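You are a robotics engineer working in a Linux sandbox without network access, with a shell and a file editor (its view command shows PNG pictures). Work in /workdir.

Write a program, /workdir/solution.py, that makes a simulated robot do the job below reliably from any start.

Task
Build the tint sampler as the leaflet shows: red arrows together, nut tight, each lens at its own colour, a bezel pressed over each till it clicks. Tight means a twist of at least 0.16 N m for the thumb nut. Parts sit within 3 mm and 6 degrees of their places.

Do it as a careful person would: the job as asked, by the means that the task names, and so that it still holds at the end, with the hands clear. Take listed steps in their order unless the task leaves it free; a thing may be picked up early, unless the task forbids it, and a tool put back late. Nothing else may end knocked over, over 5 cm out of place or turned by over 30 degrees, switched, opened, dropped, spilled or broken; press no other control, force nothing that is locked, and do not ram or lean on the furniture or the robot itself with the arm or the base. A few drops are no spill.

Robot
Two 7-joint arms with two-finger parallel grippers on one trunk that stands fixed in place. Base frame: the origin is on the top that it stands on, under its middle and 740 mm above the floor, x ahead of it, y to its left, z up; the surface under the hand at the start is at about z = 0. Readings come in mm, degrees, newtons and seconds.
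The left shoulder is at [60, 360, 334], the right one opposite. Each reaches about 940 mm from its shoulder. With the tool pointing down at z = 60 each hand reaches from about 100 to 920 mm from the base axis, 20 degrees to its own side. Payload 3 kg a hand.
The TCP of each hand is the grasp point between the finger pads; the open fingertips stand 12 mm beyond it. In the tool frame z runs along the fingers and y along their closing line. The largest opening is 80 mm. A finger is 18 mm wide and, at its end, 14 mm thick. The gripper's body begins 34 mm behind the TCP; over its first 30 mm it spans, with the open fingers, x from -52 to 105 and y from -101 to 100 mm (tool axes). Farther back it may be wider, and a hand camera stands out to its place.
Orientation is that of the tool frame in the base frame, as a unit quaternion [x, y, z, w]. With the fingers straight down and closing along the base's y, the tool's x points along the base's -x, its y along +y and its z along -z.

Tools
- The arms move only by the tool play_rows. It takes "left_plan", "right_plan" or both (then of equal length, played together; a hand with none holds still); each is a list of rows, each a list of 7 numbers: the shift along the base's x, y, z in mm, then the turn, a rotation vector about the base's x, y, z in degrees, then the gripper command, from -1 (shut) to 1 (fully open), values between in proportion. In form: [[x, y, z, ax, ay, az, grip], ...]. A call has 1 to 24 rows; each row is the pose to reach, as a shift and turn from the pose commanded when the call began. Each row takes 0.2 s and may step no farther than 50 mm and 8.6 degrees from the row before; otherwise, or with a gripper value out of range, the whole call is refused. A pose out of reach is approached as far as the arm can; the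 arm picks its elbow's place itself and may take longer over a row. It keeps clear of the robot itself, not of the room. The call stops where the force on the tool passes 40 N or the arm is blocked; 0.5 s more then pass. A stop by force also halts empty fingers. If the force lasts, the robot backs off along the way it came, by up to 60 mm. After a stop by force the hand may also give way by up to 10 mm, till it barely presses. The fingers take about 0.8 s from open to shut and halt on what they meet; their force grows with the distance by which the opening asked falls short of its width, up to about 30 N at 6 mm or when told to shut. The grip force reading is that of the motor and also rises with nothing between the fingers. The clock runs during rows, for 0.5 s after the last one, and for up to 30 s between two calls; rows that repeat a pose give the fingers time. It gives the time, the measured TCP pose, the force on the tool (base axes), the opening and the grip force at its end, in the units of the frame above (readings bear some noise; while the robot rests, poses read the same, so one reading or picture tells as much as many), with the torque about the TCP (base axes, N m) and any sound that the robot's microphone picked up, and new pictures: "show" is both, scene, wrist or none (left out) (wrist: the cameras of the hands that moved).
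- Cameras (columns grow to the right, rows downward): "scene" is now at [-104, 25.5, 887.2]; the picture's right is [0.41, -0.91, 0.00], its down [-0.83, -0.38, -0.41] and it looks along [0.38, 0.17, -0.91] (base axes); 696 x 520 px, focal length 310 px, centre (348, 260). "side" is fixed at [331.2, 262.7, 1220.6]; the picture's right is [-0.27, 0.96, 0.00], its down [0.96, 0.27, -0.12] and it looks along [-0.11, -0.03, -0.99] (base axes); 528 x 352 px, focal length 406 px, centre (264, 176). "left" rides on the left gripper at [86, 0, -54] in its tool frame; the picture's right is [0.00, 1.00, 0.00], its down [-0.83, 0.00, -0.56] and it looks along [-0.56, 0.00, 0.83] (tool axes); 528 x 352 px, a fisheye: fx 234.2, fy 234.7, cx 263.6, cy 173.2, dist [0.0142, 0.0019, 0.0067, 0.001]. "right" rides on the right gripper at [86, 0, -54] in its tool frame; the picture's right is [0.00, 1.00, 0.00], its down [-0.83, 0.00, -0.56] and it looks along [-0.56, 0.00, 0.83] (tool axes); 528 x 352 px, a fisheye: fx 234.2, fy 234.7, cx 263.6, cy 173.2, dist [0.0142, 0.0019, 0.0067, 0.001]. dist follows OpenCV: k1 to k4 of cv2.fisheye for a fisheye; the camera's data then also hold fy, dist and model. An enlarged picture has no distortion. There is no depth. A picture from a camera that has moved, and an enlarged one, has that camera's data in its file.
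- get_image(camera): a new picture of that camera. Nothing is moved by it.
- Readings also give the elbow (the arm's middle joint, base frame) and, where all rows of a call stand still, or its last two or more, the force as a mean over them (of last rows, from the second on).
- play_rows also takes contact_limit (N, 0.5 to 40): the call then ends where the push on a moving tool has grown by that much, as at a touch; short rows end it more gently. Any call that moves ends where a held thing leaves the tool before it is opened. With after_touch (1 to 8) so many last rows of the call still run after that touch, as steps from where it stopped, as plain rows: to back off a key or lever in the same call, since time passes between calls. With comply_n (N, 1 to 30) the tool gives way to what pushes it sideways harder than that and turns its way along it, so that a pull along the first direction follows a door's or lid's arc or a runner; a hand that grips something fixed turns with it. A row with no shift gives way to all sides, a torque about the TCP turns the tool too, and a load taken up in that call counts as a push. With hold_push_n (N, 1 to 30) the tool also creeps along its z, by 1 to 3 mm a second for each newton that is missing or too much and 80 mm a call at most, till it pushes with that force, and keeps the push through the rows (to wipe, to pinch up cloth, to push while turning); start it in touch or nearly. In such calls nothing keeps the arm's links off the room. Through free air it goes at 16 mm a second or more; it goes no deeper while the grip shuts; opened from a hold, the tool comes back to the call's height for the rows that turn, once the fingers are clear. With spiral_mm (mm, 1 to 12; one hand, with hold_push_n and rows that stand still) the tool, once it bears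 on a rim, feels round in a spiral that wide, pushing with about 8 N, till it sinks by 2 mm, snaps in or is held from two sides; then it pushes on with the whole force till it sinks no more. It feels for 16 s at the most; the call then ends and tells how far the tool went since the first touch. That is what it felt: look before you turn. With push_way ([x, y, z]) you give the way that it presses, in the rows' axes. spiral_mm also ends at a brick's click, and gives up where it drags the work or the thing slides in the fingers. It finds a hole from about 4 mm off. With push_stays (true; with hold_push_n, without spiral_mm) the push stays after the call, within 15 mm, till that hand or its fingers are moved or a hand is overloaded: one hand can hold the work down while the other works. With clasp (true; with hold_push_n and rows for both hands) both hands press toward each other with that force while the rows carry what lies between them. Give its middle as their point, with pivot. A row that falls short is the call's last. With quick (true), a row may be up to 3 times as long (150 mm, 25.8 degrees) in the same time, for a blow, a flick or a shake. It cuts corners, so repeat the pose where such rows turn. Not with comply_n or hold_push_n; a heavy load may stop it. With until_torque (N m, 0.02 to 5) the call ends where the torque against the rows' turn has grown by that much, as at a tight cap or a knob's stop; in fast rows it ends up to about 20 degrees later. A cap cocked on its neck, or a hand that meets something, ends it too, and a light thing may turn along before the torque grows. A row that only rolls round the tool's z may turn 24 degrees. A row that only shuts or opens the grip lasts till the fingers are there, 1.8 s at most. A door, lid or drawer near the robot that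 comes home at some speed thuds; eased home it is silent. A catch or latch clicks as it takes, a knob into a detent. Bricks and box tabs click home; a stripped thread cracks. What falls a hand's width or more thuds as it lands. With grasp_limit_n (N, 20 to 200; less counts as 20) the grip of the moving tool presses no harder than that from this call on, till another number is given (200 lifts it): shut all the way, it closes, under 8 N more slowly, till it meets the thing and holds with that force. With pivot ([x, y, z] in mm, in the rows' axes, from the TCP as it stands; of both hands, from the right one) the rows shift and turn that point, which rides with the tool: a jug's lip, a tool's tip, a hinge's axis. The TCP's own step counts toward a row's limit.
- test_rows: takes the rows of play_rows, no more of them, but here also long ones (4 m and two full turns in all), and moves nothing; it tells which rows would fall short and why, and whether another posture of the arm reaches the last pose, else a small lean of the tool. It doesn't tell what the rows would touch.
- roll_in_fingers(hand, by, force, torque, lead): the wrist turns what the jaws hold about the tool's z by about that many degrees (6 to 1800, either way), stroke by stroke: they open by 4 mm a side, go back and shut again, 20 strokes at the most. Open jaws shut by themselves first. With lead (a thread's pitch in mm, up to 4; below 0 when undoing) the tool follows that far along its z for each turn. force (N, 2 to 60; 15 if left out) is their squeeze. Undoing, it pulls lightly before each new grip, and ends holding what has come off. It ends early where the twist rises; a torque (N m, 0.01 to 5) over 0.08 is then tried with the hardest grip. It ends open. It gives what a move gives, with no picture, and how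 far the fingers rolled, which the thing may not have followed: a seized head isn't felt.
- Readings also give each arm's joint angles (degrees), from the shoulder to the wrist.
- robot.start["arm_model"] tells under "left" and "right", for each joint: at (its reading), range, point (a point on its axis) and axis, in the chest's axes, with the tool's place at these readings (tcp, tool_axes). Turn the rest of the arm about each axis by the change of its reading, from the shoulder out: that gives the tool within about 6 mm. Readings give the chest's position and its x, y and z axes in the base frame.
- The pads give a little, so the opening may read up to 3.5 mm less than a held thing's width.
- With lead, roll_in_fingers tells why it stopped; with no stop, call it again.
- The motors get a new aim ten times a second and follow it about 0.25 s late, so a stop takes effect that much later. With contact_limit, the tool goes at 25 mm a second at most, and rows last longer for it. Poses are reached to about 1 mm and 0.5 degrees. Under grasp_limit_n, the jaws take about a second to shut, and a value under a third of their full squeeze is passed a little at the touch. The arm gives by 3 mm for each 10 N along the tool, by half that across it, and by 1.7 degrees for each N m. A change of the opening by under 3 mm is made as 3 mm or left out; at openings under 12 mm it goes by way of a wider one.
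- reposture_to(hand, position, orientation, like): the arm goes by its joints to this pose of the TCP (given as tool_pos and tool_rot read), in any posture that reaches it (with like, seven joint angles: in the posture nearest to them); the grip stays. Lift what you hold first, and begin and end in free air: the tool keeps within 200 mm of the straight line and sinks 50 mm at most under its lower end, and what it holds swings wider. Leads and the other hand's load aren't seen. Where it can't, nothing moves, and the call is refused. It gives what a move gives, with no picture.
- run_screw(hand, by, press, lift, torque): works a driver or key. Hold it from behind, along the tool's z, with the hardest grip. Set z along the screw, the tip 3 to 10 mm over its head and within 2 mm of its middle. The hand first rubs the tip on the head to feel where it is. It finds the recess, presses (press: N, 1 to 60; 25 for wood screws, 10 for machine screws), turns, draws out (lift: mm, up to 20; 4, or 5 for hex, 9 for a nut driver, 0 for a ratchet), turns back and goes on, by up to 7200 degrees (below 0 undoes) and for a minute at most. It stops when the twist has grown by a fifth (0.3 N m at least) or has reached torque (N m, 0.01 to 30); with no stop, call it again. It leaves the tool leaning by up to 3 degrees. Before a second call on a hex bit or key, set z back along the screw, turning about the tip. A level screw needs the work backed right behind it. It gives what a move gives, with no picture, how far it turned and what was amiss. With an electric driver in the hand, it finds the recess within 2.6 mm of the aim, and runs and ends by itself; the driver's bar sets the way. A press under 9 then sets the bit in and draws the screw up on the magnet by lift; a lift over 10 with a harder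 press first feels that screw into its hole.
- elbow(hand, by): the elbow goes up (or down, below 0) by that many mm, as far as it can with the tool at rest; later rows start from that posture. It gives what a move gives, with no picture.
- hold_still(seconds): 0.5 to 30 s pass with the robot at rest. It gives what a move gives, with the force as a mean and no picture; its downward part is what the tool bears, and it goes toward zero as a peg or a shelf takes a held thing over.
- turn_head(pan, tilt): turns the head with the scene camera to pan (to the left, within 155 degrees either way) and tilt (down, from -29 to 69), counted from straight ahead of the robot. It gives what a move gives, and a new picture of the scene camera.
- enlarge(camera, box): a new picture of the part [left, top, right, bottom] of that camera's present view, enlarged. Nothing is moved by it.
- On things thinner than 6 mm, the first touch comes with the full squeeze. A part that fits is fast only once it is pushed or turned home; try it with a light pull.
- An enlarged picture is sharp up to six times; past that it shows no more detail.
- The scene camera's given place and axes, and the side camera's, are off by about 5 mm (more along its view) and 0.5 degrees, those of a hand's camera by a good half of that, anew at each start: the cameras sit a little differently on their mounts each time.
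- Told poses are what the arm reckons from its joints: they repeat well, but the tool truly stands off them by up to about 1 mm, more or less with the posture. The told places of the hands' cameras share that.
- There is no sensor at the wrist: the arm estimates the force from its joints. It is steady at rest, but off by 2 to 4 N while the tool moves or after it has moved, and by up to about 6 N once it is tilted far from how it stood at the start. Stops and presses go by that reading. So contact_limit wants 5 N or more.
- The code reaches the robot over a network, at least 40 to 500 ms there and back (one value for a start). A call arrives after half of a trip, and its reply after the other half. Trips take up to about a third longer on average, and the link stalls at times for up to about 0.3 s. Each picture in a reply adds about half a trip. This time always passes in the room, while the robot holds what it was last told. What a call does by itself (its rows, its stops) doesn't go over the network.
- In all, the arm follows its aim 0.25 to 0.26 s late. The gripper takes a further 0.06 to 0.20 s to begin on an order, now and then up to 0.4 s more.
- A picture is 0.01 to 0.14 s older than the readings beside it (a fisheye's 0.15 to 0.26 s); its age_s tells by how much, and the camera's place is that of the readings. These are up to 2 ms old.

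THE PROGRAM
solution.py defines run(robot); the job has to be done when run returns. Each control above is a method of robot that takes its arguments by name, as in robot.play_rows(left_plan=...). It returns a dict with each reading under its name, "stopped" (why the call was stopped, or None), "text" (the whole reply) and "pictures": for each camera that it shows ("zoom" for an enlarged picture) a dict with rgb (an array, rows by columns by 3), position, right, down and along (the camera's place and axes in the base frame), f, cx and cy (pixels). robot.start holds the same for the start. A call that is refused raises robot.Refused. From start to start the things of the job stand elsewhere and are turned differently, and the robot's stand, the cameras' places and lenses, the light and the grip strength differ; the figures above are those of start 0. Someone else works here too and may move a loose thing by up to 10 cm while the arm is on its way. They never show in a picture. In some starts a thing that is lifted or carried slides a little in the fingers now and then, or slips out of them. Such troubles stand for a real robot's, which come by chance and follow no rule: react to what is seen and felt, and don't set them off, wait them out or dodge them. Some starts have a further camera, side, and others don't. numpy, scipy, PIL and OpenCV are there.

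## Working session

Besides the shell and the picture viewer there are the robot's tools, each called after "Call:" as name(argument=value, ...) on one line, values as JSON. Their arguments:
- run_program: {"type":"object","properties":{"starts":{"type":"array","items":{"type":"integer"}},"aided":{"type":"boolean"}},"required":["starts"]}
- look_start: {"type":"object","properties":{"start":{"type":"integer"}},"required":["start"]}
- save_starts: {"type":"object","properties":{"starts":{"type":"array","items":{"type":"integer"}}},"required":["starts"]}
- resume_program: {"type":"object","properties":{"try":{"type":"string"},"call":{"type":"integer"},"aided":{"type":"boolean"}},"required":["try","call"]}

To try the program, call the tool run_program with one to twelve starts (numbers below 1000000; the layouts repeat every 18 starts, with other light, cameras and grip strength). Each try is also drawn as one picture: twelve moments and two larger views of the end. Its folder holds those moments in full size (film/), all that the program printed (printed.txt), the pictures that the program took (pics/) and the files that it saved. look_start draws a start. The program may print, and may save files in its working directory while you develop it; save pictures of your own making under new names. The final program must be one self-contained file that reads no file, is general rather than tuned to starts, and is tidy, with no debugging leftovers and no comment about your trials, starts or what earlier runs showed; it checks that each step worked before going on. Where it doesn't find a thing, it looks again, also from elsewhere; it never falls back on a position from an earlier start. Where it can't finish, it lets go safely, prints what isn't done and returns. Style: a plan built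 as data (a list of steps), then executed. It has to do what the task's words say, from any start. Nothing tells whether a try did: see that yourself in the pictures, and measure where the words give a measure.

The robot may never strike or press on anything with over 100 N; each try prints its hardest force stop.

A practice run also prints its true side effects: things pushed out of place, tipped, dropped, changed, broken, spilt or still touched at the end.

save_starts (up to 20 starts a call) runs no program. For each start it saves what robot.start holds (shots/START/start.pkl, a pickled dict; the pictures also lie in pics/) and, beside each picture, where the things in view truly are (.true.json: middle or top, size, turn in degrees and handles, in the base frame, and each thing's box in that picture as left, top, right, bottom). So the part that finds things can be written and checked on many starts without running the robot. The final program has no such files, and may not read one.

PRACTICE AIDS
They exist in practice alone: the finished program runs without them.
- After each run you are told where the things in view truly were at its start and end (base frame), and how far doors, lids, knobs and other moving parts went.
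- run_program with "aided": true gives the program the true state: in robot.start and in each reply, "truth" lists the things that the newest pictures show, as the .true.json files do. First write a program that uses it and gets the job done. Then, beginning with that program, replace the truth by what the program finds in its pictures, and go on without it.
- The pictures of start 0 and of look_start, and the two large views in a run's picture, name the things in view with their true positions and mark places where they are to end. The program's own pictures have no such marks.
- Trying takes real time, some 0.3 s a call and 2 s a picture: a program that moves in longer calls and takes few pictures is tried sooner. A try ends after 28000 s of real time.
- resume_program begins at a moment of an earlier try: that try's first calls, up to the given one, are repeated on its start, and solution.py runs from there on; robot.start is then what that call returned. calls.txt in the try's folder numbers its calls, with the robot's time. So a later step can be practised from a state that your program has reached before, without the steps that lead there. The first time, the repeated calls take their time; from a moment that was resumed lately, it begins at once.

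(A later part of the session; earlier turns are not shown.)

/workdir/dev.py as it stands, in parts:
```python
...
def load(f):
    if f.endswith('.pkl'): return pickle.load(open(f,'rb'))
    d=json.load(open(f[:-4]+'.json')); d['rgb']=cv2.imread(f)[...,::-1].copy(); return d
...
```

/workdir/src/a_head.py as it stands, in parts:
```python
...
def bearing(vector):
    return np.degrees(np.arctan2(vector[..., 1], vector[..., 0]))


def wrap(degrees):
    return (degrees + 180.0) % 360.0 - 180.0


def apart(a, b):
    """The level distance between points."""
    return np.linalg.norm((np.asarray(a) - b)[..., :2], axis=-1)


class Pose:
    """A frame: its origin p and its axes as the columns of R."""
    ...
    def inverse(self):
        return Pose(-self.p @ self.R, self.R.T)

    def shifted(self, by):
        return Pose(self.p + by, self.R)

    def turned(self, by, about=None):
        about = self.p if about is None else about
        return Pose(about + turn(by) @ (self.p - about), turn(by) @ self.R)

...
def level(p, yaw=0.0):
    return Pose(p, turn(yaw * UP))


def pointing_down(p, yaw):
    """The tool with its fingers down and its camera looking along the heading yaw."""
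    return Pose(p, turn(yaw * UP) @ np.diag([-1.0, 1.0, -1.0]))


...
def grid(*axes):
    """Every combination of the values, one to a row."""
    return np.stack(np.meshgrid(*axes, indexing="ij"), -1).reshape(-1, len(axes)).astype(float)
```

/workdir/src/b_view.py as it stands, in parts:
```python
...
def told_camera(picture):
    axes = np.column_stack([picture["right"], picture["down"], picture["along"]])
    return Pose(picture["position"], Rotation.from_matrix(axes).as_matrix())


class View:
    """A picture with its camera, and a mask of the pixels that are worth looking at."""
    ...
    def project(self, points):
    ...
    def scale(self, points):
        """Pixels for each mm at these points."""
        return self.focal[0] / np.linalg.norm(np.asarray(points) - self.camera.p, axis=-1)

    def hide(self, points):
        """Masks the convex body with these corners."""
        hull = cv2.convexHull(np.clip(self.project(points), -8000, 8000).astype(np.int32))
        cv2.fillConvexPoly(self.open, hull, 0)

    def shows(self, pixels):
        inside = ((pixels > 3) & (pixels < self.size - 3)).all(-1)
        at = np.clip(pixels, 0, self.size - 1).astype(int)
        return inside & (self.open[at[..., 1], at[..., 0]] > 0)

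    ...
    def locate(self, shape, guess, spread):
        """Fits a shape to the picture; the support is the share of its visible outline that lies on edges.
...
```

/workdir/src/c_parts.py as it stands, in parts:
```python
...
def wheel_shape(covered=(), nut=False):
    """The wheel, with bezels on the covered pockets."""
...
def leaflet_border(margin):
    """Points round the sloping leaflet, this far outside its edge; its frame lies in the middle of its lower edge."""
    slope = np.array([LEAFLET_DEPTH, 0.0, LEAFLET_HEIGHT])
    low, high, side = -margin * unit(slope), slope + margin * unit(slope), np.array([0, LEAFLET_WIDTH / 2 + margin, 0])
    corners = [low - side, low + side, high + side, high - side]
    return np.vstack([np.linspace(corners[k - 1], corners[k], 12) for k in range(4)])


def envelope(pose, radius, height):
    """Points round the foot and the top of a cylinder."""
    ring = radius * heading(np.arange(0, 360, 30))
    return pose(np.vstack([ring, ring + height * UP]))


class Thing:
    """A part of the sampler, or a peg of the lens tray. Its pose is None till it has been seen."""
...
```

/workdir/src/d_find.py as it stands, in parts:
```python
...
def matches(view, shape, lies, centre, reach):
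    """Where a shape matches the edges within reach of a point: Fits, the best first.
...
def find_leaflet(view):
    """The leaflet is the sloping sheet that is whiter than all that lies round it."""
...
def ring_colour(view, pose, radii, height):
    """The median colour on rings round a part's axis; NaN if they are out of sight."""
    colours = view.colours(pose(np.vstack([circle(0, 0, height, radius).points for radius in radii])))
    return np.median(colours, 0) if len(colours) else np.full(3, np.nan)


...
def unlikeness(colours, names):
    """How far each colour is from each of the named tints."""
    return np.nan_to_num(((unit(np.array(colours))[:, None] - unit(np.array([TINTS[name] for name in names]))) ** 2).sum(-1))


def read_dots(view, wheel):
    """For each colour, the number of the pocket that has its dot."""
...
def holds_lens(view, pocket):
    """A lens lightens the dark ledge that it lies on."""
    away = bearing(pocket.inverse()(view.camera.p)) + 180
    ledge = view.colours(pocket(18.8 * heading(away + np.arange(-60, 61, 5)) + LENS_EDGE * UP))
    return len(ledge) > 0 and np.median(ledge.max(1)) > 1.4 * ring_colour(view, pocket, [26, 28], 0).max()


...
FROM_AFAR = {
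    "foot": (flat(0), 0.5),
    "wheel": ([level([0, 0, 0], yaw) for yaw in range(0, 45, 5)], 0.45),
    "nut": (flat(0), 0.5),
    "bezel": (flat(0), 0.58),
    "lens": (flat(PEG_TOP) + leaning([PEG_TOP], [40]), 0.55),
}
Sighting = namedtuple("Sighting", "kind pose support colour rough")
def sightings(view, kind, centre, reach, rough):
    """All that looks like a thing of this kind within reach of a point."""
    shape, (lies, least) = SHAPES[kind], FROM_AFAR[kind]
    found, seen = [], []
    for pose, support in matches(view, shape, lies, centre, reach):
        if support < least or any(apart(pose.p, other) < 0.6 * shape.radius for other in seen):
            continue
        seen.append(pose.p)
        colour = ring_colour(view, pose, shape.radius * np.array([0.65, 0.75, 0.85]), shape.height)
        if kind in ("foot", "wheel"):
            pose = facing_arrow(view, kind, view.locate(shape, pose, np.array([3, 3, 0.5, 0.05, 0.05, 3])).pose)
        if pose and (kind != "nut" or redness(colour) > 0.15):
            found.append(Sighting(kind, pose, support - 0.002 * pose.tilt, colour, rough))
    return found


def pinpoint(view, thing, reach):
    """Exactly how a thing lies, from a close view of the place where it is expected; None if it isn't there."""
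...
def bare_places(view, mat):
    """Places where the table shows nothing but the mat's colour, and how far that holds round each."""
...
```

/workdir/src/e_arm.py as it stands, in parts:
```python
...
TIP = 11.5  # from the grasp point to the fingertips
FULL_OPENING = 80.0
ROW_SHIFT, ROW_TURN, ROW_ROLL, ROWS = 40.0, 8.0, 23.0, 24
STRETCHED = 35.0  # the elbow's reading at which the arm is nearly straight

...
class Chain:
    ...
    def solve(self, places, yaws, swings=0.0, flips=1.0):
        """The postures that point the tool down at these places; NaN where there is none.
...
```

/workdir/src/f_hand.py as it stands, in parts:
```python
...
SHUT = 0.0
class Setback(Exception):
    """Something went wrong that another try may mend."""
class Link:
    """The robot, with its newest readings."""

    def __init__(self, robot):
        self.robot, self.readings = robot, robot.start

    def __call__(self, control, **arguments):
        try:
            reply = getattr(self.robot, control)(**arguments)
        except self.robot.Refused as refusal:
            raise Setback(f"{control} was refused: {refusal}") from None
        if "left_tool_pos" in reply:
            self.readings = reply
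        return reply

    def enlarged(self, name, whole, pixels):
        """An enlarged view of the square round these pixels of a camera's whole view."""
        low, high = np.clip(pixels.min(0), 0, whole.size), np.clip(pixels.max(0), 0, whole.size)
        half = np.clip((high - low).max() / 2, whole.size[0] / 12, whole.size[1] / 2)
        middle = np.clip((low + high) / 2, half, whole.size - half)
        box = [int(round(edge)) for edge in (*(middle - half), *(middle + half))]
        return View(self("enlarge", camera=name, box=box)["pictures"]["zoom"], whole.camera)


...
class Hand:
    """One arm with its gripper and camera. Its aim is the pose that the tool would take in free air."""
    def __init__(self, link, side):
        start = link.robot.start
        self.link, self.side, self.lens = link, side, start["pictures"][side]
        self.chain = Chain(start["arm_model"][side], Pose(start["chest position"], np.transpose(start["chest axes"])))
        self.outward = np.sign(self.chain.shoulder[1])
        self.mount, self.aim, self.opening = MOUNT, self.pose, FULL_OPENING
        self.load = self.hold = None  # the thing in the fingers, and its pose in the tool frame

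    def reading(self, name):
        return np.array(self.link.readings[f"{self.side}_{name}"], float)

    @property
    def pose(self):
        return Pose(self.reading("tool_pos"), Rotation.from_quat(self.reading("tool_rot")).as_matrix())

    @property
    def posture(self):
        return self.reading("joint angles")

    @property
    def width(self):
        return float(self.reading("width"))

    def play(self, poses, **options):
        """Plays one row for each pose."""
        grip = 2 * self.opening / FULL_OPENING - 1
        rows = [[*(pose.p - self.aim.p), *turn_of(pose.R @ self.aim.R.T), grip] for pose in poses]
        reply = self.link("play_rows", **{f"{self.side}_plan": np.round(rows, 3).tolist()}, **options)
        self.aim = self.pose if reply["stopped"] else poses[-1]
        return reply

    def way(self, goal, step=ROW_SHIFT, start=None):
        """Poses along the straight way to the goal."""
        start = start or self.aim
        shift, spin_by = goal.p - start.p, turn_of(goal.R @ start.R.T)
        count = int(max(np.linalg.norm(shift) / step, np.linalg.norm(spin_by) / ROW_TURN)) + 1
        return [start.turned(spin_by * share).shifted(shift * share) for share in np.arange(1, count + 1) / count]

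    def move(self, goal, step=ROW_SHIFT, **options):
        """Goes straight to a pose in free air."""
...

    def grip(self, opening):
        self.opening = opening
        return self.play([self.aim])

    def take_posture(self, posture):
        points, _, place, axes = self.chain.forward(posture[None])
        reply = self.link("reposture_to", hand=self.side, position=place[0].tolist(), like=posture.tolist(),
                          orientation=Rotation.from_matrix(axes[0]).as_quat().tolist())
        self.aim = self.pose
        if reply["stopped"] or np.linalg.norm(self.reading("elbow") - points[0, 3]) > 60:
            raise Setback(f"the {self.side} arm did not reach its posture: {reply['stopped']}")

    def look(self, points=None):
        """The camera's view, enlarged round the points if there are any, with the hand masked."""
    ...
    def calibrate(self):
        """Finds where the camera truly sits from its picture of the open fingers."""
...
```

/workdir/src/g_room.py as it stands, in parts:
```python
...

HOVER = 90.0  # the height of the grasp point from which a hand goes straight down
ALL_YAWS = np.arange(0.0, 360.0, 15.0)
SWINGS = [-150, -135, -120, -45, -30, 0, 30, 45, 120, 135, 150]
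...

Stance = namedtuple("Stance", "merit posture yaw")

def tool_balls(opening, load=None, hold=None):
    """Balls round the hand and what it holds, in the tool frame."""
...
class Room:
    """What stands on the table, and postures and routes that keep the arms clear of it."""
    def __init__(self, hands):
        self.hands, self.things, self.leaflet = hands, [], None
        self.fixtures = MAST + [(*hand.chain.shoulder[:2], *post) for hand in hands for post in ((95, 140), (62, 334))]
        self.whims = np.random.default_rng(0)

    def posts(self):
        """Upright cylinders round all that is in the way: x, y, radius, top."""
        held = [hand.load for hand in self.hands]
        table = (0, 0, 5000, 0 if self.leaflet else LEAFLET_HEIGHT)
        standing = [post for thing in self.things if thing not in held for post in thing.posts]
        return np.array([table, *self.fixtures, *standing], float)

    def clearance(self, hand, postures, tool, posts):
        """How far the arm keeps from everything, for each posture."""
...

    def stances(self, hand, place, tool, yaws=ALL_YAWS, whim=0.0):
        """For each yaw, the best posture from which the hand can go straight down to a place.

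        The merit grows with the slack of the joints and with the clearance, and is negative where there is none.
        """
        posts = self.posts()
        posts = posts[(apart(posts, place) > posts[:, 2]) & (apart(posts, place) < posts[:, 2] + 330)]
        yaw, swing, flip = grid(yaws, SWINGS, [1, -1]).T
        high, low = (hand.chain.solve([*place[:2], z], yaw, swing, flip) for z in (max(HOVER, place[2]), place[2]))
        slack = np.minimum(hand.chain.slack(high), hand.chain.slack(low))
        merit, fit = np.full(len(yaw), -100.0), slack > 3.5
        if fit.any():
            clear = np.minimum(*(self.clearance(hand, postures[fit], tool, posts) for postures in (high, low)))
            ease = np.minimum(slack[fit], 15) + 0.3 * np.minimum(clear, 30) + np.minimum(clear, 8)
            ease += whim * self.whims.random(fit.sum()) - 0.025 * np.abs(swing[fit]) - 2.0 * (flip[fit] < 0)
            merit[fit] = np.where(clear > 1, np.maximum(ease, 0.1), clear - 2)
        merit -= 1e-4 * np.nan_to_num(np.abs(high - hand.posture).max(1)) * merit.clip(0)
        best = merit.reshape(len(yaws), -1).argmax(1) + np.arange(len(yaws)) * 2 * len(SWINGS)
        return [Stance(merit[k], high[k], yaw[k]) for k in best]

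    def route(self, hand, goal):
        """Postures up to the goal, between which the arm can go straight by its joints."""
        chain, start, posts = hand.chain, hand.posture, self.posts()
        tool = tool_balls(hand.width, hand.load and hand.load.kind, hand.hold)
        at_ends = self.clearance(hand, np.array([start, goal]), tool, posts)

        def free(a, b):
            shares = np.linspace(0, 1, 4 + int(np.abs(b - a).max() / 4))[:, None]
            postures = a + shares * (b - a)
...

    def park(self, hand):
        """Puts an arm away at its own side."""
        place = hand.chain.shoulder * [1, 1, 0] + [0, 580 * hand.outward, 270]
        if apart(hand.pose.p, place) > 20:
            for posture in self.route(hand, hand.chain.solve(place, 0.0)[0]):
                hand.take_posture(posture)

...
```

View /workdir/v/a.png

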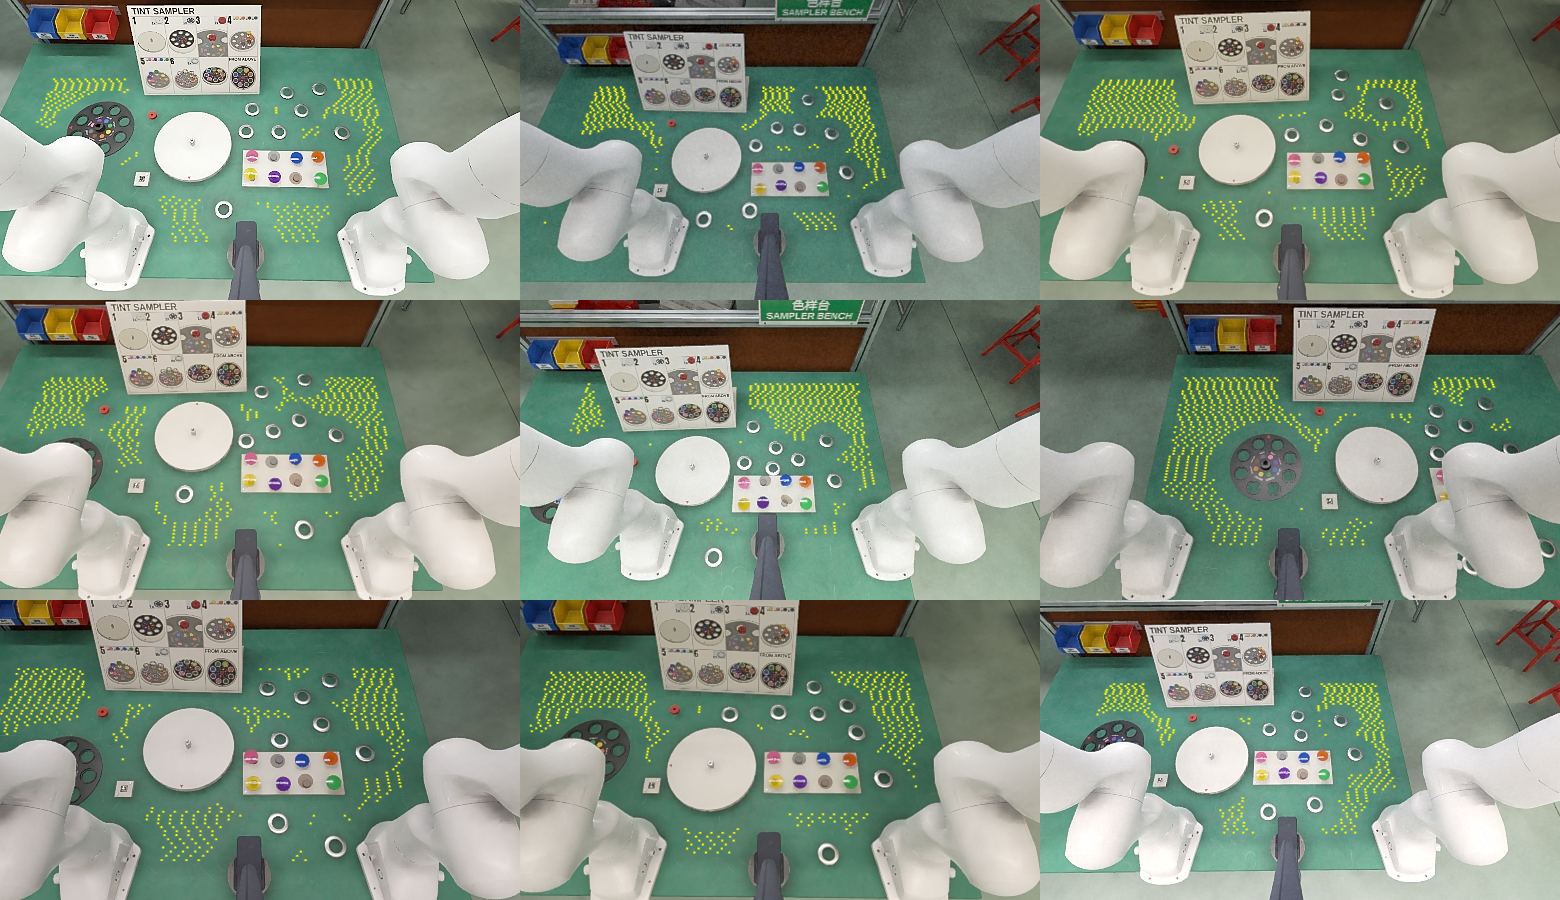

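```bash
cd /workdir; python - <<'E'
p='src/g_room.py'; s=open(p).read()
a=s.index('    def stances('); b=s.index('    def route(')
s=s[:a]+'''    def merits(self, hand, place, opening, yaws):
        """For each yaw and each way to hold the arm, the posture over a place and its merit for going down there.

        The merit grows with the slack of the joints and with the clearance, and is negative where there is none.
        """
        posts, tool = self.posts(), tool_balls(opening)
        posts = posts[(apart(posts, place) > posts[:, 2]) & (apart(posts, place) < posts[:, 2] + 330)]
        yaw, swing, flip = grid(yaws, SWINGS, [1, -1]).T
        high, low = (hand.chain.solve([*place[:2], z], yaw, swing, flip) for z in (max(HOVER, place[2]), place[2]))
        slack = np.minimum(hand.chain.slack(high), hand.chain.slack(low))
        merit, fit = np.full(len(yaw), -100.0), slack > 3.5
        if fit.any():
            clear = np.minimum(*(self.clearance(hand, postures[fit], tool, posts) for postures in (high, low)))
            ease = np.minimum(slack[fit], 15) + 0.3 * np.minimum(clear, 30) + np.minimum(clear, 8)
            ease += self.whim * self.chance.random(fit.sum()) - 0.025 * np.abs(swing[fit]) - 2.0 * (flip[fit] < 0)
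            merit[fit] = np.where(clear > 1, np.maximum(ease, 0.1), clear - 2)
        merit -= 3e-4 * np.nan_to_num(np.abs(high - hand.posture).max(1)) * merit.clip(0)
        return merit.reshape(len(yaws), -1), high.reshape(len(yaws), -1, 7)

    def stances(self, hand, place, opening, yaws=ALL_YAWS):
        """The best stance over a place for each yaw."""
        merits, postures = self.merits(hand, place, opening, yaws)
        return [Stance(merits[k, best], postures[k, best], hand) for k, best in enumerate(merits.argmax(1))]

    def swivel(self, hand, place, opening):
        """The stance over a place from which the hand can turn clockwise for long, and that angle."""
        merits, postures = self.merits(hand, place, opening, ALL_YAWS)
        ahead = np.minimum.accumulate([np.roll(merits, k, 0) for k in range(len(ALL_YAWS) - 1)])
        scores = ahead * np.linspace(0, 1, len(ahead))[:, None, None]
        steps, *start = np.unravel_index(scores.argmax(), scores.shape)
        return Stance(scores.max(), postures[tuple(start)], hand), ALL_YAWS[steps]

'''+s[b:]
s=s.replace('Stance = namedtuple("Stance", "merit posture yaw")','''Stance = namedtuple("Stance", "merit posture hand")


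def best_of(options):
    return max(options, key=lambda option: option[0])''')
s=s.replace("        self.whims = np.random.default_rng(0)\n","        self.whim, self.chance = 0.0, np.random.default_rng(0)  # a whim varies the choice of stances\n")
s=s.replace("if thing not in held for post","if thing.pose and thing not in held for post")
a=s.index('    def park(')
s=s[:a]+'''    def go(self, hand, goal):
        if np.abs(goal - hand.posture).max() > 0.5:
            for posture in self.route(hand, goal):
                hand.take_posture(posture)

    def park(self, hand):
        """Puts an arm away at its own side."""
        if not hand.parked:
            self.go(hand, hand.chain.solve(hand.berth, 0.0)[0])

    def travel(self, stance):
        """Takes one arm to a stance, with the other one out of the way."""
        if stance.merit <= 0:
            raise Setback(f"the {stance.hand.side} hand has no room there")
        self.park(next(other for other in self.hands if other is not stance.hand))
        self.go(stance.hand, stance.posture)
        return stance.hand


'''
open(p,'w').write(s)

p='src/f_hand.py'; s=open(p).read()
s=s.replace('''    """The robot, with its newest readings."""

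    def __init__(self, robot):
        self.robot, self.readings = robot, robot.start
''','''    """The robot, with its newest readings and the number of snaps that it has heard."""

    def __init__(self, robot):
        self.robot, self.readings, self.snaps = robot, robot.start, 0
''')
s=s.replace('''            self.readings = reply
        return reply
''','''            self.readings = reply
        self.snaps += "snap" in str(reply.get("heard"))
        return reply
''')
s=s.replace('''        self.outward = np.sign(self.chain.shoulder[1])
''','''        self.outward = np.sign(self.chain.shoulder[1])
        self.berth = self.chain.shoulder * [1, 1, 0] + [0, 580 * self.outward, 270]
''')
s=s.replace('''    def play(self, poses''','''    @property
    def parked(self):
        return apart(self.pose.p, self.berth) < 20

    def play(self, poses''')
s=s.replace('''    def grip(self, opening):
        self.opening = opening
        return self.play([self.aim])
''','''    def lower(self, goal):
        """Goes down to a pose, feeling its way over the last stretch; False if it met something."""
        if self.aim.p[2] > goal.p[2] + 28:
            self.move(goal.shifted(25 * UP))
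        return not self.play(self.way(goal, 5.0) + [goal], contact_limit=7)["stopped"]

    def rise(self):
        if self.pose.p[2] < HOVER - 3:
            self.move(pointing_down([*self.pose.p[:2], HOVER], self.pose.yaw + 180))

    def rock_down(self, goal, high, low):
        """Goes from one height over a pose to another, rocking so that a held part finds its way in.

        Returns how far above the pose the tool ends.
        """
        rocks = 4.0 * np.sin(0.4 * np.pi * np.arange(21)) * (0.6 if self.load.kind == "wheel" else 1.0)
        rows = [goal.turned(rock * UP).shifted(z * UP) for rock, z in zip(rocks, np.linspace(high, low, len(rocks)))]
        self.play(rows, contact_limit=16)
        return self.pose.p[2] - goal.p[2]

    def screw(self, angle, **options):
        """Turns clockwise, and sinks as the thread does."""
        shares = np.linspace(0, 1, int(angle / ROW_ROLL) + 2)[1:]
        return self.play([self.aim.turned(-by * UP).shifted(-PITCH * by / 360 * UP) for by in angle * shares], **options)

    def grip(self, opening):
        if opening != self.opening:
            self.opening = opening
            self.play([self.aim])
''')
open(p,'w').write(s)

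p='src/e_arm.py'; s=open(p).read()
s=s.replace('FULL_OPENING = 80.0\n','FULL_OPENING = 80.0\nHOVER = 90.0  # the height of the grasp point from which a hand goes straight down\n')
open(p,'w').write(s)
p='src/g_room.py'; s=open(p).read()
s=s.replace('HOVER = 90.0  # the height of the grasp point from which a hand goes straight down\n','')
open(p,'w').write(s)
p='src/d_find.py'; s=open(p).read()
s=s.replace('''[40]), 0.55),''','''[40]), 0.52),''').replace("found.append(Sighting(kind, pose, support - 0.002 * pose.tilt, colour, rough))","found.append(Sighting(kind, level(pose.p, pose.yaw), support - 0.002 * pose.tilt, colour, rough))")
open(p,'w').write(s)
E
cat > src/h_stock.py <<'E'
# ---------------------------------------------------------------- taking stock

TILES, TILE_REACH = grid([100, 500], [-600, -200, 200, 600], [0]), 200.0
# Places and yaws from which the left hand looks round when the head's camera isn't enough; the right one mirrors them.
LOOKOUTS = [([430, 640, 400], -150), ([420, 130, 400], 180), ([150, 760, 400], -120)]


class Stock:
    """Knows where the parts are, and looks for them when that is in doubt."""

    def __init__(self, link, room):
        self.link, self.room = link, room
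        self.foot, self.wheel, self.nut = Thing("foot"), Thing("wheel"), Thing("nut")
        self.lenses = {colour: Thing("lens", colour) for colour in TINTS}
        self.bezels = [Thing("bezel") for _ in POCKETS]
        self.parts = [self.foot, self.wheel, self.nut, *self.bezels, *self.lenses.values()]
        room.things += self.parts
        self.in_doubt = True
        self.drift = np.zeros(3)  # by how much the head's camera misplaces things
        self.decoys = []  # kinds and places that looked right from afar only
        self.bare = None

    def loose(self, kind):
        return [thing for thing in self.parts if thing.kind == kind and (thing.seat is None or kind == "foot")]

    def views(self, whole, enlarge):
        """Enlarged views, with their centres, of the tiles and the large parts that a camera sees."""
        border = leaflet_border(10)
        leaflet = self.room.leaflet(np.vstack([border, border * [1, 1, 0]]))
        whole.hide(leaflet)
        large = [found.pose.p for kind in ("foot", "wheel") if self.loose(kind)
                 for found in matches(whole, SHAPES[kind], FROM_AFAR[kind][0], [300, 0], 750)[:1]]
        for centre, reach in [(centre, 30.0) for centre in large] + [(tile, TILE_REACH) for tile in TILES]:
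            pixels = whole.project(centre + grid(*[np.linspace(-reach, reach, 5)] * 2, [0]))
            if whole.shows(pixels).mean() > 0.4 and (whole.fisheye is None or whole.scale(centre) > 0.3):
                margin = reach + (35 if reach == TILE_REACH else FOOT_RADIUS)
                view = enlarge(centre + grid([-margin, margin], [-margin, margin], [0]))
                view.hide(leaflet)
                yield view, centre, reach

    def head_views(self):
        for hand in self.room.hands:
            self.room.park(hand)
        for pan, tilt in ((0, 62), (15, 55), (-15, 55)):
            picture = self.link("turn_head", pan=pan, tilt=tilt)["pictures"]["scene"]
            whole = View(picture, told_camera(picture).shifted(self.drift))
            leaflet = find_leaflet(whole)
            if leaflet.support > 0.4:
                self.room.leaflet, self.overview = leaflet.pose, whole
                return self.views(whole, lambda points: self.link.enlarged("scene", whole, whole.project(points)))
        raise Setback("the leaflet is nowhere to be seen")

    def rounds(self):
        """The views of a search, one standpoint after another."""
        yield self.head_views(), True
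        for place, yaw in LOOKOUTS:
            for hand in sorted(self.room.hands, key=lambda hand: self.hidden_side() * hand.outward, reverse=True):
                posture = hand.chain.solve(np.multiply(place, [1, hand.outward, 1]), yaw * hand.outward)[0]
                self.room.travel(Stance(1, posture, hand))
                hand.grip(FULL_OPENING)
                yield self.views(hand.look(), hand.look), False

    def hidden_side(self):
        """The side on which the bench reaches farther, as the foot's place tells."""
        return self.foot.pose.p[1] if self.foot.pose else 1.0

    def likeliest(self, sighted):
        """For each kind, the best sightings that don't overlap each other or what is known."""
        taken = [(thing.pose.p, SHAPES[thing.kind].radius) for thing in self.bezels + [self.nut] if thing.seat]
        chosen = {}
        for kind in FROM_AFAR:
            chosen[kind], radius = [], SHAPES[kind].radius
            decoys = [place for other, place in self.decoys if other == kind]
            decoys += list(self.wheel.pose(POCKETS)) if self.wheel.seat and kind == "lens" else []
            for found in sorted((found for found in sighted if found.kind == kind), key=lambda found: -found.support):
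                if len(chosen[kind]) < len(self.loose(kind)) and all(apart(found.pose.p, place) > 15 for place in decoys) \
                        and all(apart(found.pose.p, place) > max(size, radius) for place, size in taken):
                    chosen[kind].append(found)
                    taken += [] if kind == "foot" and self.wheel.seat else [(found.pose.p, radius)]
        return chosen

    def adopt(self, kind, found):
        """Gives each loose thing of a kind the sighting that suits its colour and its last place best."""
        things = self.loose(kind)
        costs = np.array([[0.05 * (not thing.pose or apart(thing.pose.p, one.pose.p) > 25) for thing in things] for one in found])
        if kind == "lens":
            costs += unlikeness([one.colour for one in found], [thing.colour for thing in things])
        for one, thing in zip(*linear_sum_assignment(costs)):
            thing, one = things[thing], found[one]
            if not thing.seat:
                thing.pose, thing.rough = one.pose, one.rough
            elif apart(thing.pose.p, one.pose.p) > 6 or abs(wrap(thing.pose.yaw - one.pose.yaw)) > 5:
                self.move_sampler(one.pose.shifted(FOOT_TOP * UP))

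    def survey(self):
        """Looks for the loose parts from one standpoint after another, till none is missing."""
        sighted = []
        for views, rough in self.rounds():
            sighted += [found for view, centre, reach in views for kind in FROM_AFAR if self.loose(kind)
                        for found in sightings(view, kind, centre, reach, rough)]
            chosen = self.likeliest(sighted)
            for kind, found in chosen.items():
                if found:
                    self.adopt(kind, found)
            if all(len(found) == len(self.loose(kind)) for kind, found in chosen.items()):
                break
        else:
            if not all(thing.pose for thing in self.parts):
                raise Setback("not found: " + ", ".join(thing.name for thing in self.parts if not thing.pose))
        if self.bare is None:
            self.note_fixtures()
        self.in_doubt = False

    def note_fixtures(self):
        """Notes the pegs that the lenses lie on, and the bare places on the mat."""
        for lens in self.lenses.values():
            self.room.things.append(Thing("peg", pose=level(lens.pose.p * [1, 1, 0])))
            self.room.things[-1].rough = lens.rough
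        mat = np.nanmedian([ring_colour(self.overview, bezel.pose, [36, 40], 0) for bezel in self.bezels], 0)
        self.bare = bare_places(self.overview, mat)

    def correct(self, thing, pose):
        """Takes a close sighting over. What the head's camera saw along with the thing is off by as much."""
        if thing.rough and abs(pose.p[2] - thing.pose.p[2]) < 5:
            error = (pose.p - thing.pose.p) * [1, 1, 0]
            self.drift += error
            for other in self.room.things:
                other.pose = other.pose.shifted(error * other.rough)
        thing.pose, thing.rough = pose, False

    def miss(self, thing):
        self.in_doubt = True
        self.decoys = self.decoys[-1:] + [(thing.kind, thing.pose.p)] * (thing.kind in ("lens", "bezel"))
        raise Setback(f"the {thing.name} is not where it was")

    def fit(self, thing, seat):
        thing.seat, thing.pose, thing.rough = seat, self.wheel.pose @ seat, False

    def move_sampler(self, wheel):
        for thing in self.parts:
            thing.pose = wheel @ thing.seat if thing.seat else thing.pose

    def refit_sampler(self, view):
        """Finds the mounted wheel anew in a close view."""
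        covered = [apart(POCKETS, bezel.seat.p).argmin() for bezel in self.bezels if bezel.seat]
        guess = level([*self.wheel.pose.p[:2], FOOT_TOP], self.wheel.pose.yaw)
        fit = view.locate(wheel_shape(covered, bool(self.nut.seat)), guess, np.array([3, 3, 0.8, 0.1, 0.1, 1.5]))
        if fit.support < 0.42:
            self.miss(self.wheel)
        self.move_sampler(level(fit.pose.p, fit.pose.yaw))


E
cat > src/i_handle.py <<'E'
# ---------------------------------------------------------------- handling parts

# How each kind is held: the opening on the way down and on letting go, the reading with it in the fingers,
# and the height of the grasp point over its underside.
Grip = namedtuple("Grip", "wide release width height")
GRIPS = {"wheel": Grip(54.0, 50.0, 33.0, 20.0), "nut": Grip(48.0, 44.0, 28.8, 16.0),
         "lens": Grip(54.0, 46.0, 37.9, 12.3), "bezel": Grip(66.0, 61.0, 50.9, 14.3)}
ASKEW = 4.0  # a part that leans more than this in the fingers is laid down and taken again
SEARCH = 30.0  # how far from its expected place a close look seeks a thing


def grips(hand, kind):
    return abs(hand.width - GRIPS[kind].width) < 3.0


def grasp_point(kind, pose):
    """Where the grasp point goes for a part that lies so; the fingers reach lower on one that leans."""
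    middle = SHAPES[kind].height / 2 if kind != "wheel" else 0.0
    return pose(middle * UP) + (GRIPS[kind].height - middle - np.interp(pose.tilt, [10, 35], [0, 5])) * UP


def grasp_yaws(pose):
    """A part that leans is taken at the ends of its level diameter."""
    return ALL_YAWS if pose.tilt < 8 else bearing(pose.R[:, 2]) + grid([0, 180], [-8, 0, 8]).sum(1)


class Handler:
    """Picks parts up, carries them and lets them go."""

    def __init__(self, room, stock):
        self.room, self.stock, self.hands = room, stock, room.hands

    def stance(self, hands, place, opening, yaws=ALL_YAWS):
        """The best stance of these hands over a place; an arm that is out already is preferred."""
        options = [best_of(self.room.stances(hand, place, opening, yaws)) for hand in hands]
        return max(options, key=lambda stance: stance.merit * (1 if stance.hand.parked else 2))

    def sight(self, hand, thing):
        """Finds exactly how a thing under the hand lies, and returns the view."""
        shape = SHAPES[thing.kind]
        view = hand.look(None if shape.radius > 100 else envelope(level(thing.pose.p), shape.radius + SEARCH, shape.height))
        pose = pinpoint(view, thing, SEARCH)
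        if pose is None:
            self.stock.miss(thing)
        self.stock.correct(thing, pose)
        return view

    def visit(self, thing):
        """Brings a hand over a thing and looks at it; returns the hand and its view."""
        hand = self.room.travel(self.stance(self.hands, [*thing.pose.p[:2], HOVER], FULL_OPENING))
        hand.grip(FULL_OPENING)
        return hand, self.sight(hand, thing)

    def choose(self, things, seat):
        """The thing, and the stance over it, from which a hand best brings it to a seat; also whether it can."""
        options = []
        for hand, thing in ((hand, thing) for hand in self.hands for thing in things):
            grip, yaws = GRIPS[thing.kind], grasp_yaws(thing.pose)
            takes = self.room.stances(hand, grasp_point(thing.kind, thing.pose), grip.wide, yaws)
            if thing.kind == "wheel":
                puts = self.room.stances(hand, grasp_point("wheel", seat), grip.release, yaws + seat.yaw - thing.pose.yaw)
            else:
                puts = [best_of(self.room.stances(hand, grasp_point(thing.kind, seat), grip.release))] * len(takes)
            for take, put in zip(takes, puts):
                merit = min(take.merit, put.merit) + 0.1 * (take.merit + put.merit) if put.merit > 0 else 1e-3 * take.merit
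                on_sampler = apart(thing.pose.p, self.stock.foot.pose.p) < FOOT_RADIUS
                merit *= (1 if hand.parked else 1.6) * (1000 if on_sampler else 1)
                options.append((merit if take.merit > 0 else -1, thing, take, put.merit > 0))
        return best_of(options)[1:]

    def pick(self, thing, stance):
        """Takes a thing that lies under the stance, and lifts it."""
        grip = GRIPS[thing.kind]
        hand = self.room.travel(stance)
        hand.grip(grip.wide)
        view, yaw = self.sight(hand, thing), hand.pose.yaw + 180
        if np.abs(wrap(grasp_yaws(thing.pose) - yaw)).min() > 8:
            raise Setback(f"the {thing.name} leans")
        if not hand.lower(pointing_down(grasp_point(thing.kind, thing.pose), yaw)):
            for side in (-1, 1):
                x, y, z = hand.pose([0, side * (grip.wide / 2 + 7), TIP])
                self.room.snags = self.room.snags[-3:] + [(x, y, 3.0, z + 2)]
            raise Setback(f"the fingers met something beside the {thing.name}")
        hand.grip(SHUT)
        if not grips(hand, thing.kind):
            raise Setback(f"the fingers did not get the {thing.name}")
        pose = thing.pose if thing.kind == "wheel" else thing.pose @ level([0, 0, 0], yaw - thing.pose.yaw)
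        hand.load, hand.hold = thing, hand.pose.inverse() @ pose
        hand.rise()
        self.check_load(hand)
        return view

    def check_load(self, hand):
        thing = hand.load
        if not grips(hand, thing.kind):
            thing.pose = level([*hand.pose.p[:2], 0], thing.pose.yaw)
            hand.load, self.stock.in_doubt = None, True
            raise Setback(f"the {thing.name} slipped out of the fingers")

    def fetch(self, things, seat):
        """Gets one of the things into a hand that can bring it to the seat, by way of the mat if need be."""
        for _ in range(3):
            thing, stance, direct = self.choose(things, seat)
            view = self.pick(thing, stance)
            if direct and thing.pose.tilt < ASKEW:
                return stance.hand, view
            self.lay_down(stance.hand)
            things = [thing]
        raise Setback(f"no hand can bring the {thing.name} to its place")

    def carry(self, hand, seat):
        """Takes the load over its seat."""
        kind = hand.load.kind
        yaws = ALL_YAWS if kind != "wheel" else [seat.yaw + hand.pose.yaw + 180 - (hand.pose @ hand.hold).yaw]
        self.room.travel(self.stance([hand], grasp_point(kind, seat), GRIPS[kind].release, yaws))
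        self.check_load(hand)

    def refit_hold(self, hand, view):
        """Finds how the load sits in the fingers, and masks it in the view."""
        shape = SHAPES[hand.load.kind]
        spread = [2, 2, 1, 1, 1, 2] if hand.load.kind == "wheel" else [1.8, 0.8, 1, 1, 2.5, 0.1]
        fit = view.locate(shape, hand.pose @ hand.hold, np.array(spread))
        if fit.support > 0.5:
            hand.hold = hand.pose.inverse() @ fit.pose
        if fit.support < 0.5 or fit.pose.tilt > ASKEW:
            raise Setback(f"the {hand.load.name} has shifted in the fingers")
        view.hide(envelope(fit.pose, shape.radius + 2, shape.height + 1))

    def goal(self, hand, seat):
        """The tool's pose with the load at its seat; a round part keeps its yaw."""
        yaw = seat.yaw if hand.load.kind == "wheel" else (hand.pose @ hand.hold).yaw
        return level(seat.p, yaw) @ hand.hold.inverse()

    def line_up(self, hand, seat, height):
        """Holds the load this high over a seat on the wheel, looks at both, and returns the tool's goal."""
        wheel, shape = self.stock.wheel, SHAPES[hand.load.kind]
        self.carry(hand, wheel.pose @ seat)
        hand.move(self.goal(hand, wheel.pose @ seat).shifted(height * UP))
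        view = hand.look(np.vstack([envelope(hand.pose @ hand.hold, shape.radius + 5, shape.height), envelope(wheel.pose @ seat, 50, 0)]))
        self.check_load(hand)
        self.refit_hold(hand, view)
        self.stock.refit_sampler(view)
        return self.goal(hand, wheel.pose @ seat)

    def let_go(self, hand):
        """Opens the fingers and takes the hand up."""
        if hand.load:
            hand.load.pose, hand.load = hand.pose @ hand.hold, None
        if hand.opening == SHUT:
            hand.grip(round(hand.width + 10))
        hand.rise()

    def lay_down(self, hand):
        """Lays the load on a bare place of the mat, where both hands reach it if there is such a place."""
        thing, (places, bare), posts = hand.load, self.stock.bare, self.room.posts()[1:]
        shape, grip = SHAPES[thing.kind], GRIPS[thing.kind]
        room = np.minimum(bare, (apart(places[:, None, :2], posts[:, :2]) - posts[:, 2]).min(1))
        places = [*places[(room > shape.radius + 35) & (places[:, :2] % 40 == 0).all(1)]]
        places += [thing.pose.p * [1, 1, 0]] * int(thing.pose.p[2] < 3)
        options = []
        for place in sorted(places, key=lambda place: apart(place, hand.pose.p))[:40]:
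            own, other = (self.stance([one], place + grip.height * UP, grip.wide)
                          for one in sorted(self.hands, key=lambda one: one is not hand))
            options.append((min(own.merit, 20) * (1 + (other.merit > 3)) - 0.02 * apart(place, hand.pose.p), own))
        if not options:
            raise Setback(f"there is no room to lay the {thing.name} down")
        self.room.travel(best_of(options)[1])
        self.check_load(hand)
        lowest = (hand.pose @ hand.hold)(shape.outline.points)[:, 2].min()
        hand.lower(hand.aim.shifted(-min(lowest - 0.5, hand.aim.p[2] - TIP - 0.5) * UP))
        self.let_go(hand)
        thing.pose = level(thing.pose.p * [1, 1, 0], thing.pose.yaw)

    def free_hands(self):
        """Leaves both hands empty and at least at their hovering height."""
        for hand in self.hands:
            if hand.load:
                self.check_load(hand)
                hand.rise()
                self.lay_down(hand)
            self.let_go(hand)


E
cat > src/j_job.py <<'E'
# ---------------------------------------------------------------- the job

NUT_START = 8.5  # how far the nut rides above the hub when it meets the thread
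TIGHT = 0.3  # N m; well over what is asked, since the twist reading is coarse
TRIES = 8


class Job:
    """The steps of the leaflet. Each may be begun again after a setback."""

    def __init__(self, robot):
        self.link = Link(robot)
        self.hands = [Hand(self.link, side) for side in ("left", "right")]
        self.room = Room(self.hands)
        self.stock = Stock(self.link, self.room)
        self.handler = Handler(self.room, self.stock)
        self.pockets = None  # for each colour, the seat of its lens and bezel in the wheel's frame

    def get_ready(self):
        for hand in self.hands:
            self.room.park(hand)
        for hand in self.hands:
            hand.grip(FULL_OPENING)
            hand.calibrate()

    def mount_wheel(self):
        stock, handler, wheel = self.stock, self.handler, self.stock.wheel
        handler.visit(stock.foot)
        seat = level([*stock.foot.pose.p[:2], stock.foot.pose.p[2] + FOOT_TOP], stock.foot.pose.yaw)
        if apart(wheel.pose.p, seat.p) > 3:
            hand, view = handler.fetch([wheel], seat)
            dots = read_dots(view, wheel.pose)
            if dots is None:
                raise Setback("the wheel's dots can't be read")
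            self.pockets = {colour: Pose(POCKETS[pocket]) for colour, pocket in dots.items()}
            handler.carry(hand, seat)
            handler.refit_hold(hand, hand.look(envelope(hand.pose @ hand.hold, 80, 0)))
            goal = handler.goal(hand, seat)
            hand.move(goal.shifted((HOVER - goal.p[2]) * UP))
            if not hand.lower(goal.shifted(27 * UP)) or hand.rock_down(goal, 27, -0.5) > 2.5:
                raise Setback("the wheel did not go onto the post")
            handler.let_go(hand)
        else:
            hand = next(hand for hand in self.hands if not hand.parked)
        view = handler.sight(hand, wheel)
        if np.linalg.norm(wheel.pose.p - seat.p) > 3 or abs(wrap(wheel.pose.yaw - seat.yaw)) > 5:
            raise Setback("the wheel does not sit right")
        stock.fit(wheel, Pose([0, 0, 0]))
        stock.fit(stock.foot, Pose(-FOOT_TOP * UP))

    def start_nut(self):
        """Sets the nut on the stud and turns it into the thread."""
        handler, seat = self.handler, Pose((HUB_TOP + NUT_START) * UP)
        hand, _ = handler.fetch([self.stock.nut], self.stock.wheel.pose @ seat)
        stance, span = self.room.swivel(hand, grasp_point("nut", self.stock.wheel.pose @ seat), GRIPS["nut"].release)
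        goal = handler.line_up(hand, seat, 14, stance)
        if not hand.lower(goal.shifted(6 * UP)) or hand.rock_down(goal, 6, -1.5) > 2.2:
            raise Setback("the nut did not go onto the stud")
        hand.load = None
        self.stock.fit(self.stock.nut, seat)
        hand.screw(span)
        handler.let_go(hand)

    def twist(self, hand, count):
        """Turns on in small steps; yields the twist reading after each."""
        for _ in range(count):
            hand.screw(5.0)
            yield hand.reading("wrist_torque")[2]

    def proves_tight(self, hand):
        """Takes the nut and turns it on slowly, till the twist is surely enough."""
        idle = np.mean(list(self.twist(hand, 4)))
        self.take_nut(hand)
        twists = [0.0, 0.0]
        for reading in self.twist(hand, 14):
            twists.append(reading - idle)
            if np.mean(twists[-3:]) > TIGHT:
                return True
        return False

    def take_nut(self, hand):
        hand.grip(SHUT)
        if not grips(hand, "nut"):
            raise Setback("the fingers did not get the nut")

    def fasten_nut(self):
        stock, handler, nut = self.stock, self.handler, self.stock.nut
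        if not nut.seat:
            self.start_nut()
        stance, span = max((self.room.swivel(hand, grasp_point("nut", nut.pose), GRIPS["nut"].release) for hand in self.hands),
                           key=lambda option: option[0].merit * (1 if option[0].hand.parked else 1.3))
        snug = tight = False
        for _ in range(int(3600 / max(span, 60)) + 4):
            hand = self.room.travel(stance)
            hand.grip(GRIPS["nut"].release)
            nut.seat = None
            handler.sight(hand, nut)
            place = stock.wheel.pose.inverse()(nut.pose.p)
            if apart(place, 0) > 4 or place[2] < HUB_TOP - 3:
                raise Setback("the nut has come off the stud")
            nut.seat = Pose(place * UP)
            if tight and place[2] > HUB_TOP + 2.5:
                raise Setback("the nut is stuck above the hub")
            if tight:
                return
            if not hand.lower(pointing_down(grasp_point("nut", nut.pose), hand.pose.yaw + 180)):
                raise Setback("the fingers met something beside the nut")
            if snug:
                snug = tight = self.proves_tight(hand)
            else:
                self.take_nut(hand)
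                snug = bool(hand.screw(span, until_torque=0.25)["stopped"])
            handler.let_go(hand)
        raise Setback("the nut does not get tight")

    def offset(self, thing, seat):
        """Where a part lies as seen from its seat."""
        return (self.stock.wheel.pose @ seat).inverse()(thing.pose.p)

    def seat_lens(self, colour):
        stock, handler, lens, seat = self.stock, self.handler, self.stock.lenses[colour], self.pockets[colour]
        if apart(self.offset(lens, seat), 0) > 8:
            hand, _ = handler.fetch([lens], stock.wheel.pose @ seat)
            goal = handler.line_up(hand, seat, 30)
            if not hand.lower(goal.shifted(7 * UP)):
                raise Setback(f"the {lens.name} met something over its pocket")
            tips_on_rim = RIM_TOP - PLATE - (goal.p[2] - TIP - (stock.wheel.pose @ seat).p[2])
            height = hand.rock_down(goal, 7, max(tips_on_rim, 0) - 1.3)
            hand.play([goal.shifted(height * UP)])
            handler.let_go(hand)
            view = handler.sight(hand, lens)
        else:
            hand, view = handler.visit(lens)
        for _ in range(3):
            stock.refit_sampler(view)
            off = self.offset(lens, seat)
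            if apart(off, 0) > 8:
                break
            if lens.pose.tilt < 2.5 and np.linalg.norm(off) < 2.5:
                if not holds_lens(view, stock.wheel.pose @ seat):
                    stock.miss(lens)
                return stock.fit(lens, seat)
            hand = self.centre_lens(lens, stock.wheel.pose @ seat)
            view = handler.sight(hand, lens)
        raise Setback(f"the {lens.name} is not in its pocket")

    def centre_lens(self, lens, pocket):
        """Closes the fingers round a lens that rests on its pocket's rim, so that it slides in."""
        yaws = bearing(lens.pose.p - pocket.p) + grid([-90, 90], [-15, 0, 15]).sum(1)
        place = pocket.p + (RIM_TOP - PLATE + TIP + 0.6) * UP
        hand = self.room.travel(self.handler.stance(self.hands, place + 3 * UP, 58.0, yaws))
        hand.grip(58.0)
        hand.lower(pointing_down(place, hand.pose.yaw + 180))
        hand.grip(2 * LENS_RADIUS - 1)
        hand.grip(GRIPS["lens"].release)
        hand.rise()
        return hand

    def press(self, hand, pose):
        """Presses down from a pose, harder and harder, till something snaps."""
        before = self.link.snaps
        for depth in (3.5, 7.0, 10.0, 13.0):
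            stopped = hand.play(hand.way(pose.shifted(-depth * UP), 1.5))["stopped"]
            if stopped or self.link.snaps > before or np.linalg.norm(hand.reading("wrist_force")) > 30:
                break
        hand.play([pose])

    def press_bezel(self, colour):
        stock, handler, seat = self.stock, self.handler, self.pockets[colour]
        before = self.link.snaps
        bezel = min(stock.loose("bezel"), key=lambda bezel: apart(self.offset(bezel, seat), 0))
        if apart(self.offset(bezel, seat), 0) > 8:
            hand, _ = handler.fetch(stock.loose("bezel"), stock.wheel.pose @ seat)
            bezel = hand.load
            for _ in range(3):
                goal = handler.line_up(hand, seat, 32)
                if hand.lower(goal.shifted(7 * UP)) and hand.rock_down(goal, 7, -0.5) < 2.0 or self.link.snaps > before:
                    break
                hand.rise()
            else:
                raise Setback("the bezel does not go over the rim")
            bezel.pose, hand.load = stock.wheel.pose @ seat, None
            if self.link.snaps == before:
                self.press(hand, goal)
            handler.let_go(hand)
            view = handler.sight(hand, bezel)
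        else:
            hand, view = handler.visit(bezel)
        if self.link.snaps == before and apart(self.offset(bezel, seat), 0) < 2.5:
            top = bezel.pose.p + (BEZEL_TOP + TIP) * UP
            hand.grip(2 * BEZEL_HOLE + 1)
            above = pointing_down(top, hand.pose.yaw + 180)
            hand.move(above.shifted(2 * UP))
            self.press(hand, above)
            hand.rise()
            handler.sight(hand, bezel)
        if self.link.snaps == before or np.linalg.norm(self.offset(bezel, seat)) > 3:
            handler.pick(bezel, handler.choose([bezel], stock.wheel.pose @ seat)[1])
            raise Setback("the bezel did not click")
        stock.fit(bezel, seat)

    def stand_clear(self):
        for hand in self.hands:
            self.room.park(hand)

    def attempt(self, step):
        """Does a step, and begins it again after a setback; returns the last setback if it can't be done."""
        for failures in range(TRIES):
            self.room.whim = 3.0 * failures
            try:
                self.handler.free_hands()
                if step.needs_parts and self.stock.in_doubt:
                    self.stock.survey()
                return step.action(self, *step.arguments)
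            except Setback as setback:
                print(f"{step.title}: {setback}")
                reason = setback
        return reason


Step = namedtuple("Step", "title action arguments needs_parts", defaults=((), True))
PLAN = [
    Step("get the hands ready", Job.get_ready, needs_parts=False),
    Step("put the wheel on the foot, arrows together", Job.mount_wheel),
    Step("screw the thumb nut tight", Job.fasten_nut),
    *(Step(f"seat the {colour} lens", Job.seat_lens, (colour,)) for colour in TINTS),
    *(Step(f"press a bezel over the {colour} lens", Job.press_bezel, (colour,)) for colour in TINTS),
    Step("take the hands clear", Job.stand_clear, needs_parts=False),
]


def run(robot):
    job = Job(robot)
    for number, step in enumerate(PLAN):
        if job.attempt(step):
            job.attempt(PLAN[-1])
            print("Not done:", "; ".join(step.title for step in PLAN[number:-1] or [step]))
            return
    print("The tint sampler is built.")
E
python - <<'E'
p='/workdir/src/g_room.py'; s=open(p).read()
s=s.replace("        self.whim, self.chance","        self.snags = []  # places where a finger met something unseen\n        self.whim, self.chance")
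s=s.replace("[table, *self.fixtures, *standing]","[table, *self.fixtures, *self.snags, *standing]")
open(p,'w').write(s)
p='/workdir/src/i_handle.py'; s=open(p).read()
s=s.replace('''    def carry(self, hand, seat):
        """Takes the load over its seat."""''','''    def carry(self, hand, seat, stance=None):
        """Takes the load over its seat, in the best stance unless one is given."""''')
s=s.replace("self.room.travel(self.stance([hand], grasp_point(kind, seat), GRIPS[kind].release, yaws))","self.room.travel(stance or self.stance([hand], grasp_point(kind, seat), GRIPS[kind].release, yaws))")
s=s.replace("def line_up(self, hand, seat, height):","def line_up(self, hand, seat, height, stance=None):").replace("self.carry(hand, wheel.pose @ seat)\n","self.carry(hand, wheel.pose @ seat, stance)\n")
open(p,'w').write(s)
E
python -c "import dev"
```

```text
(no output)
```

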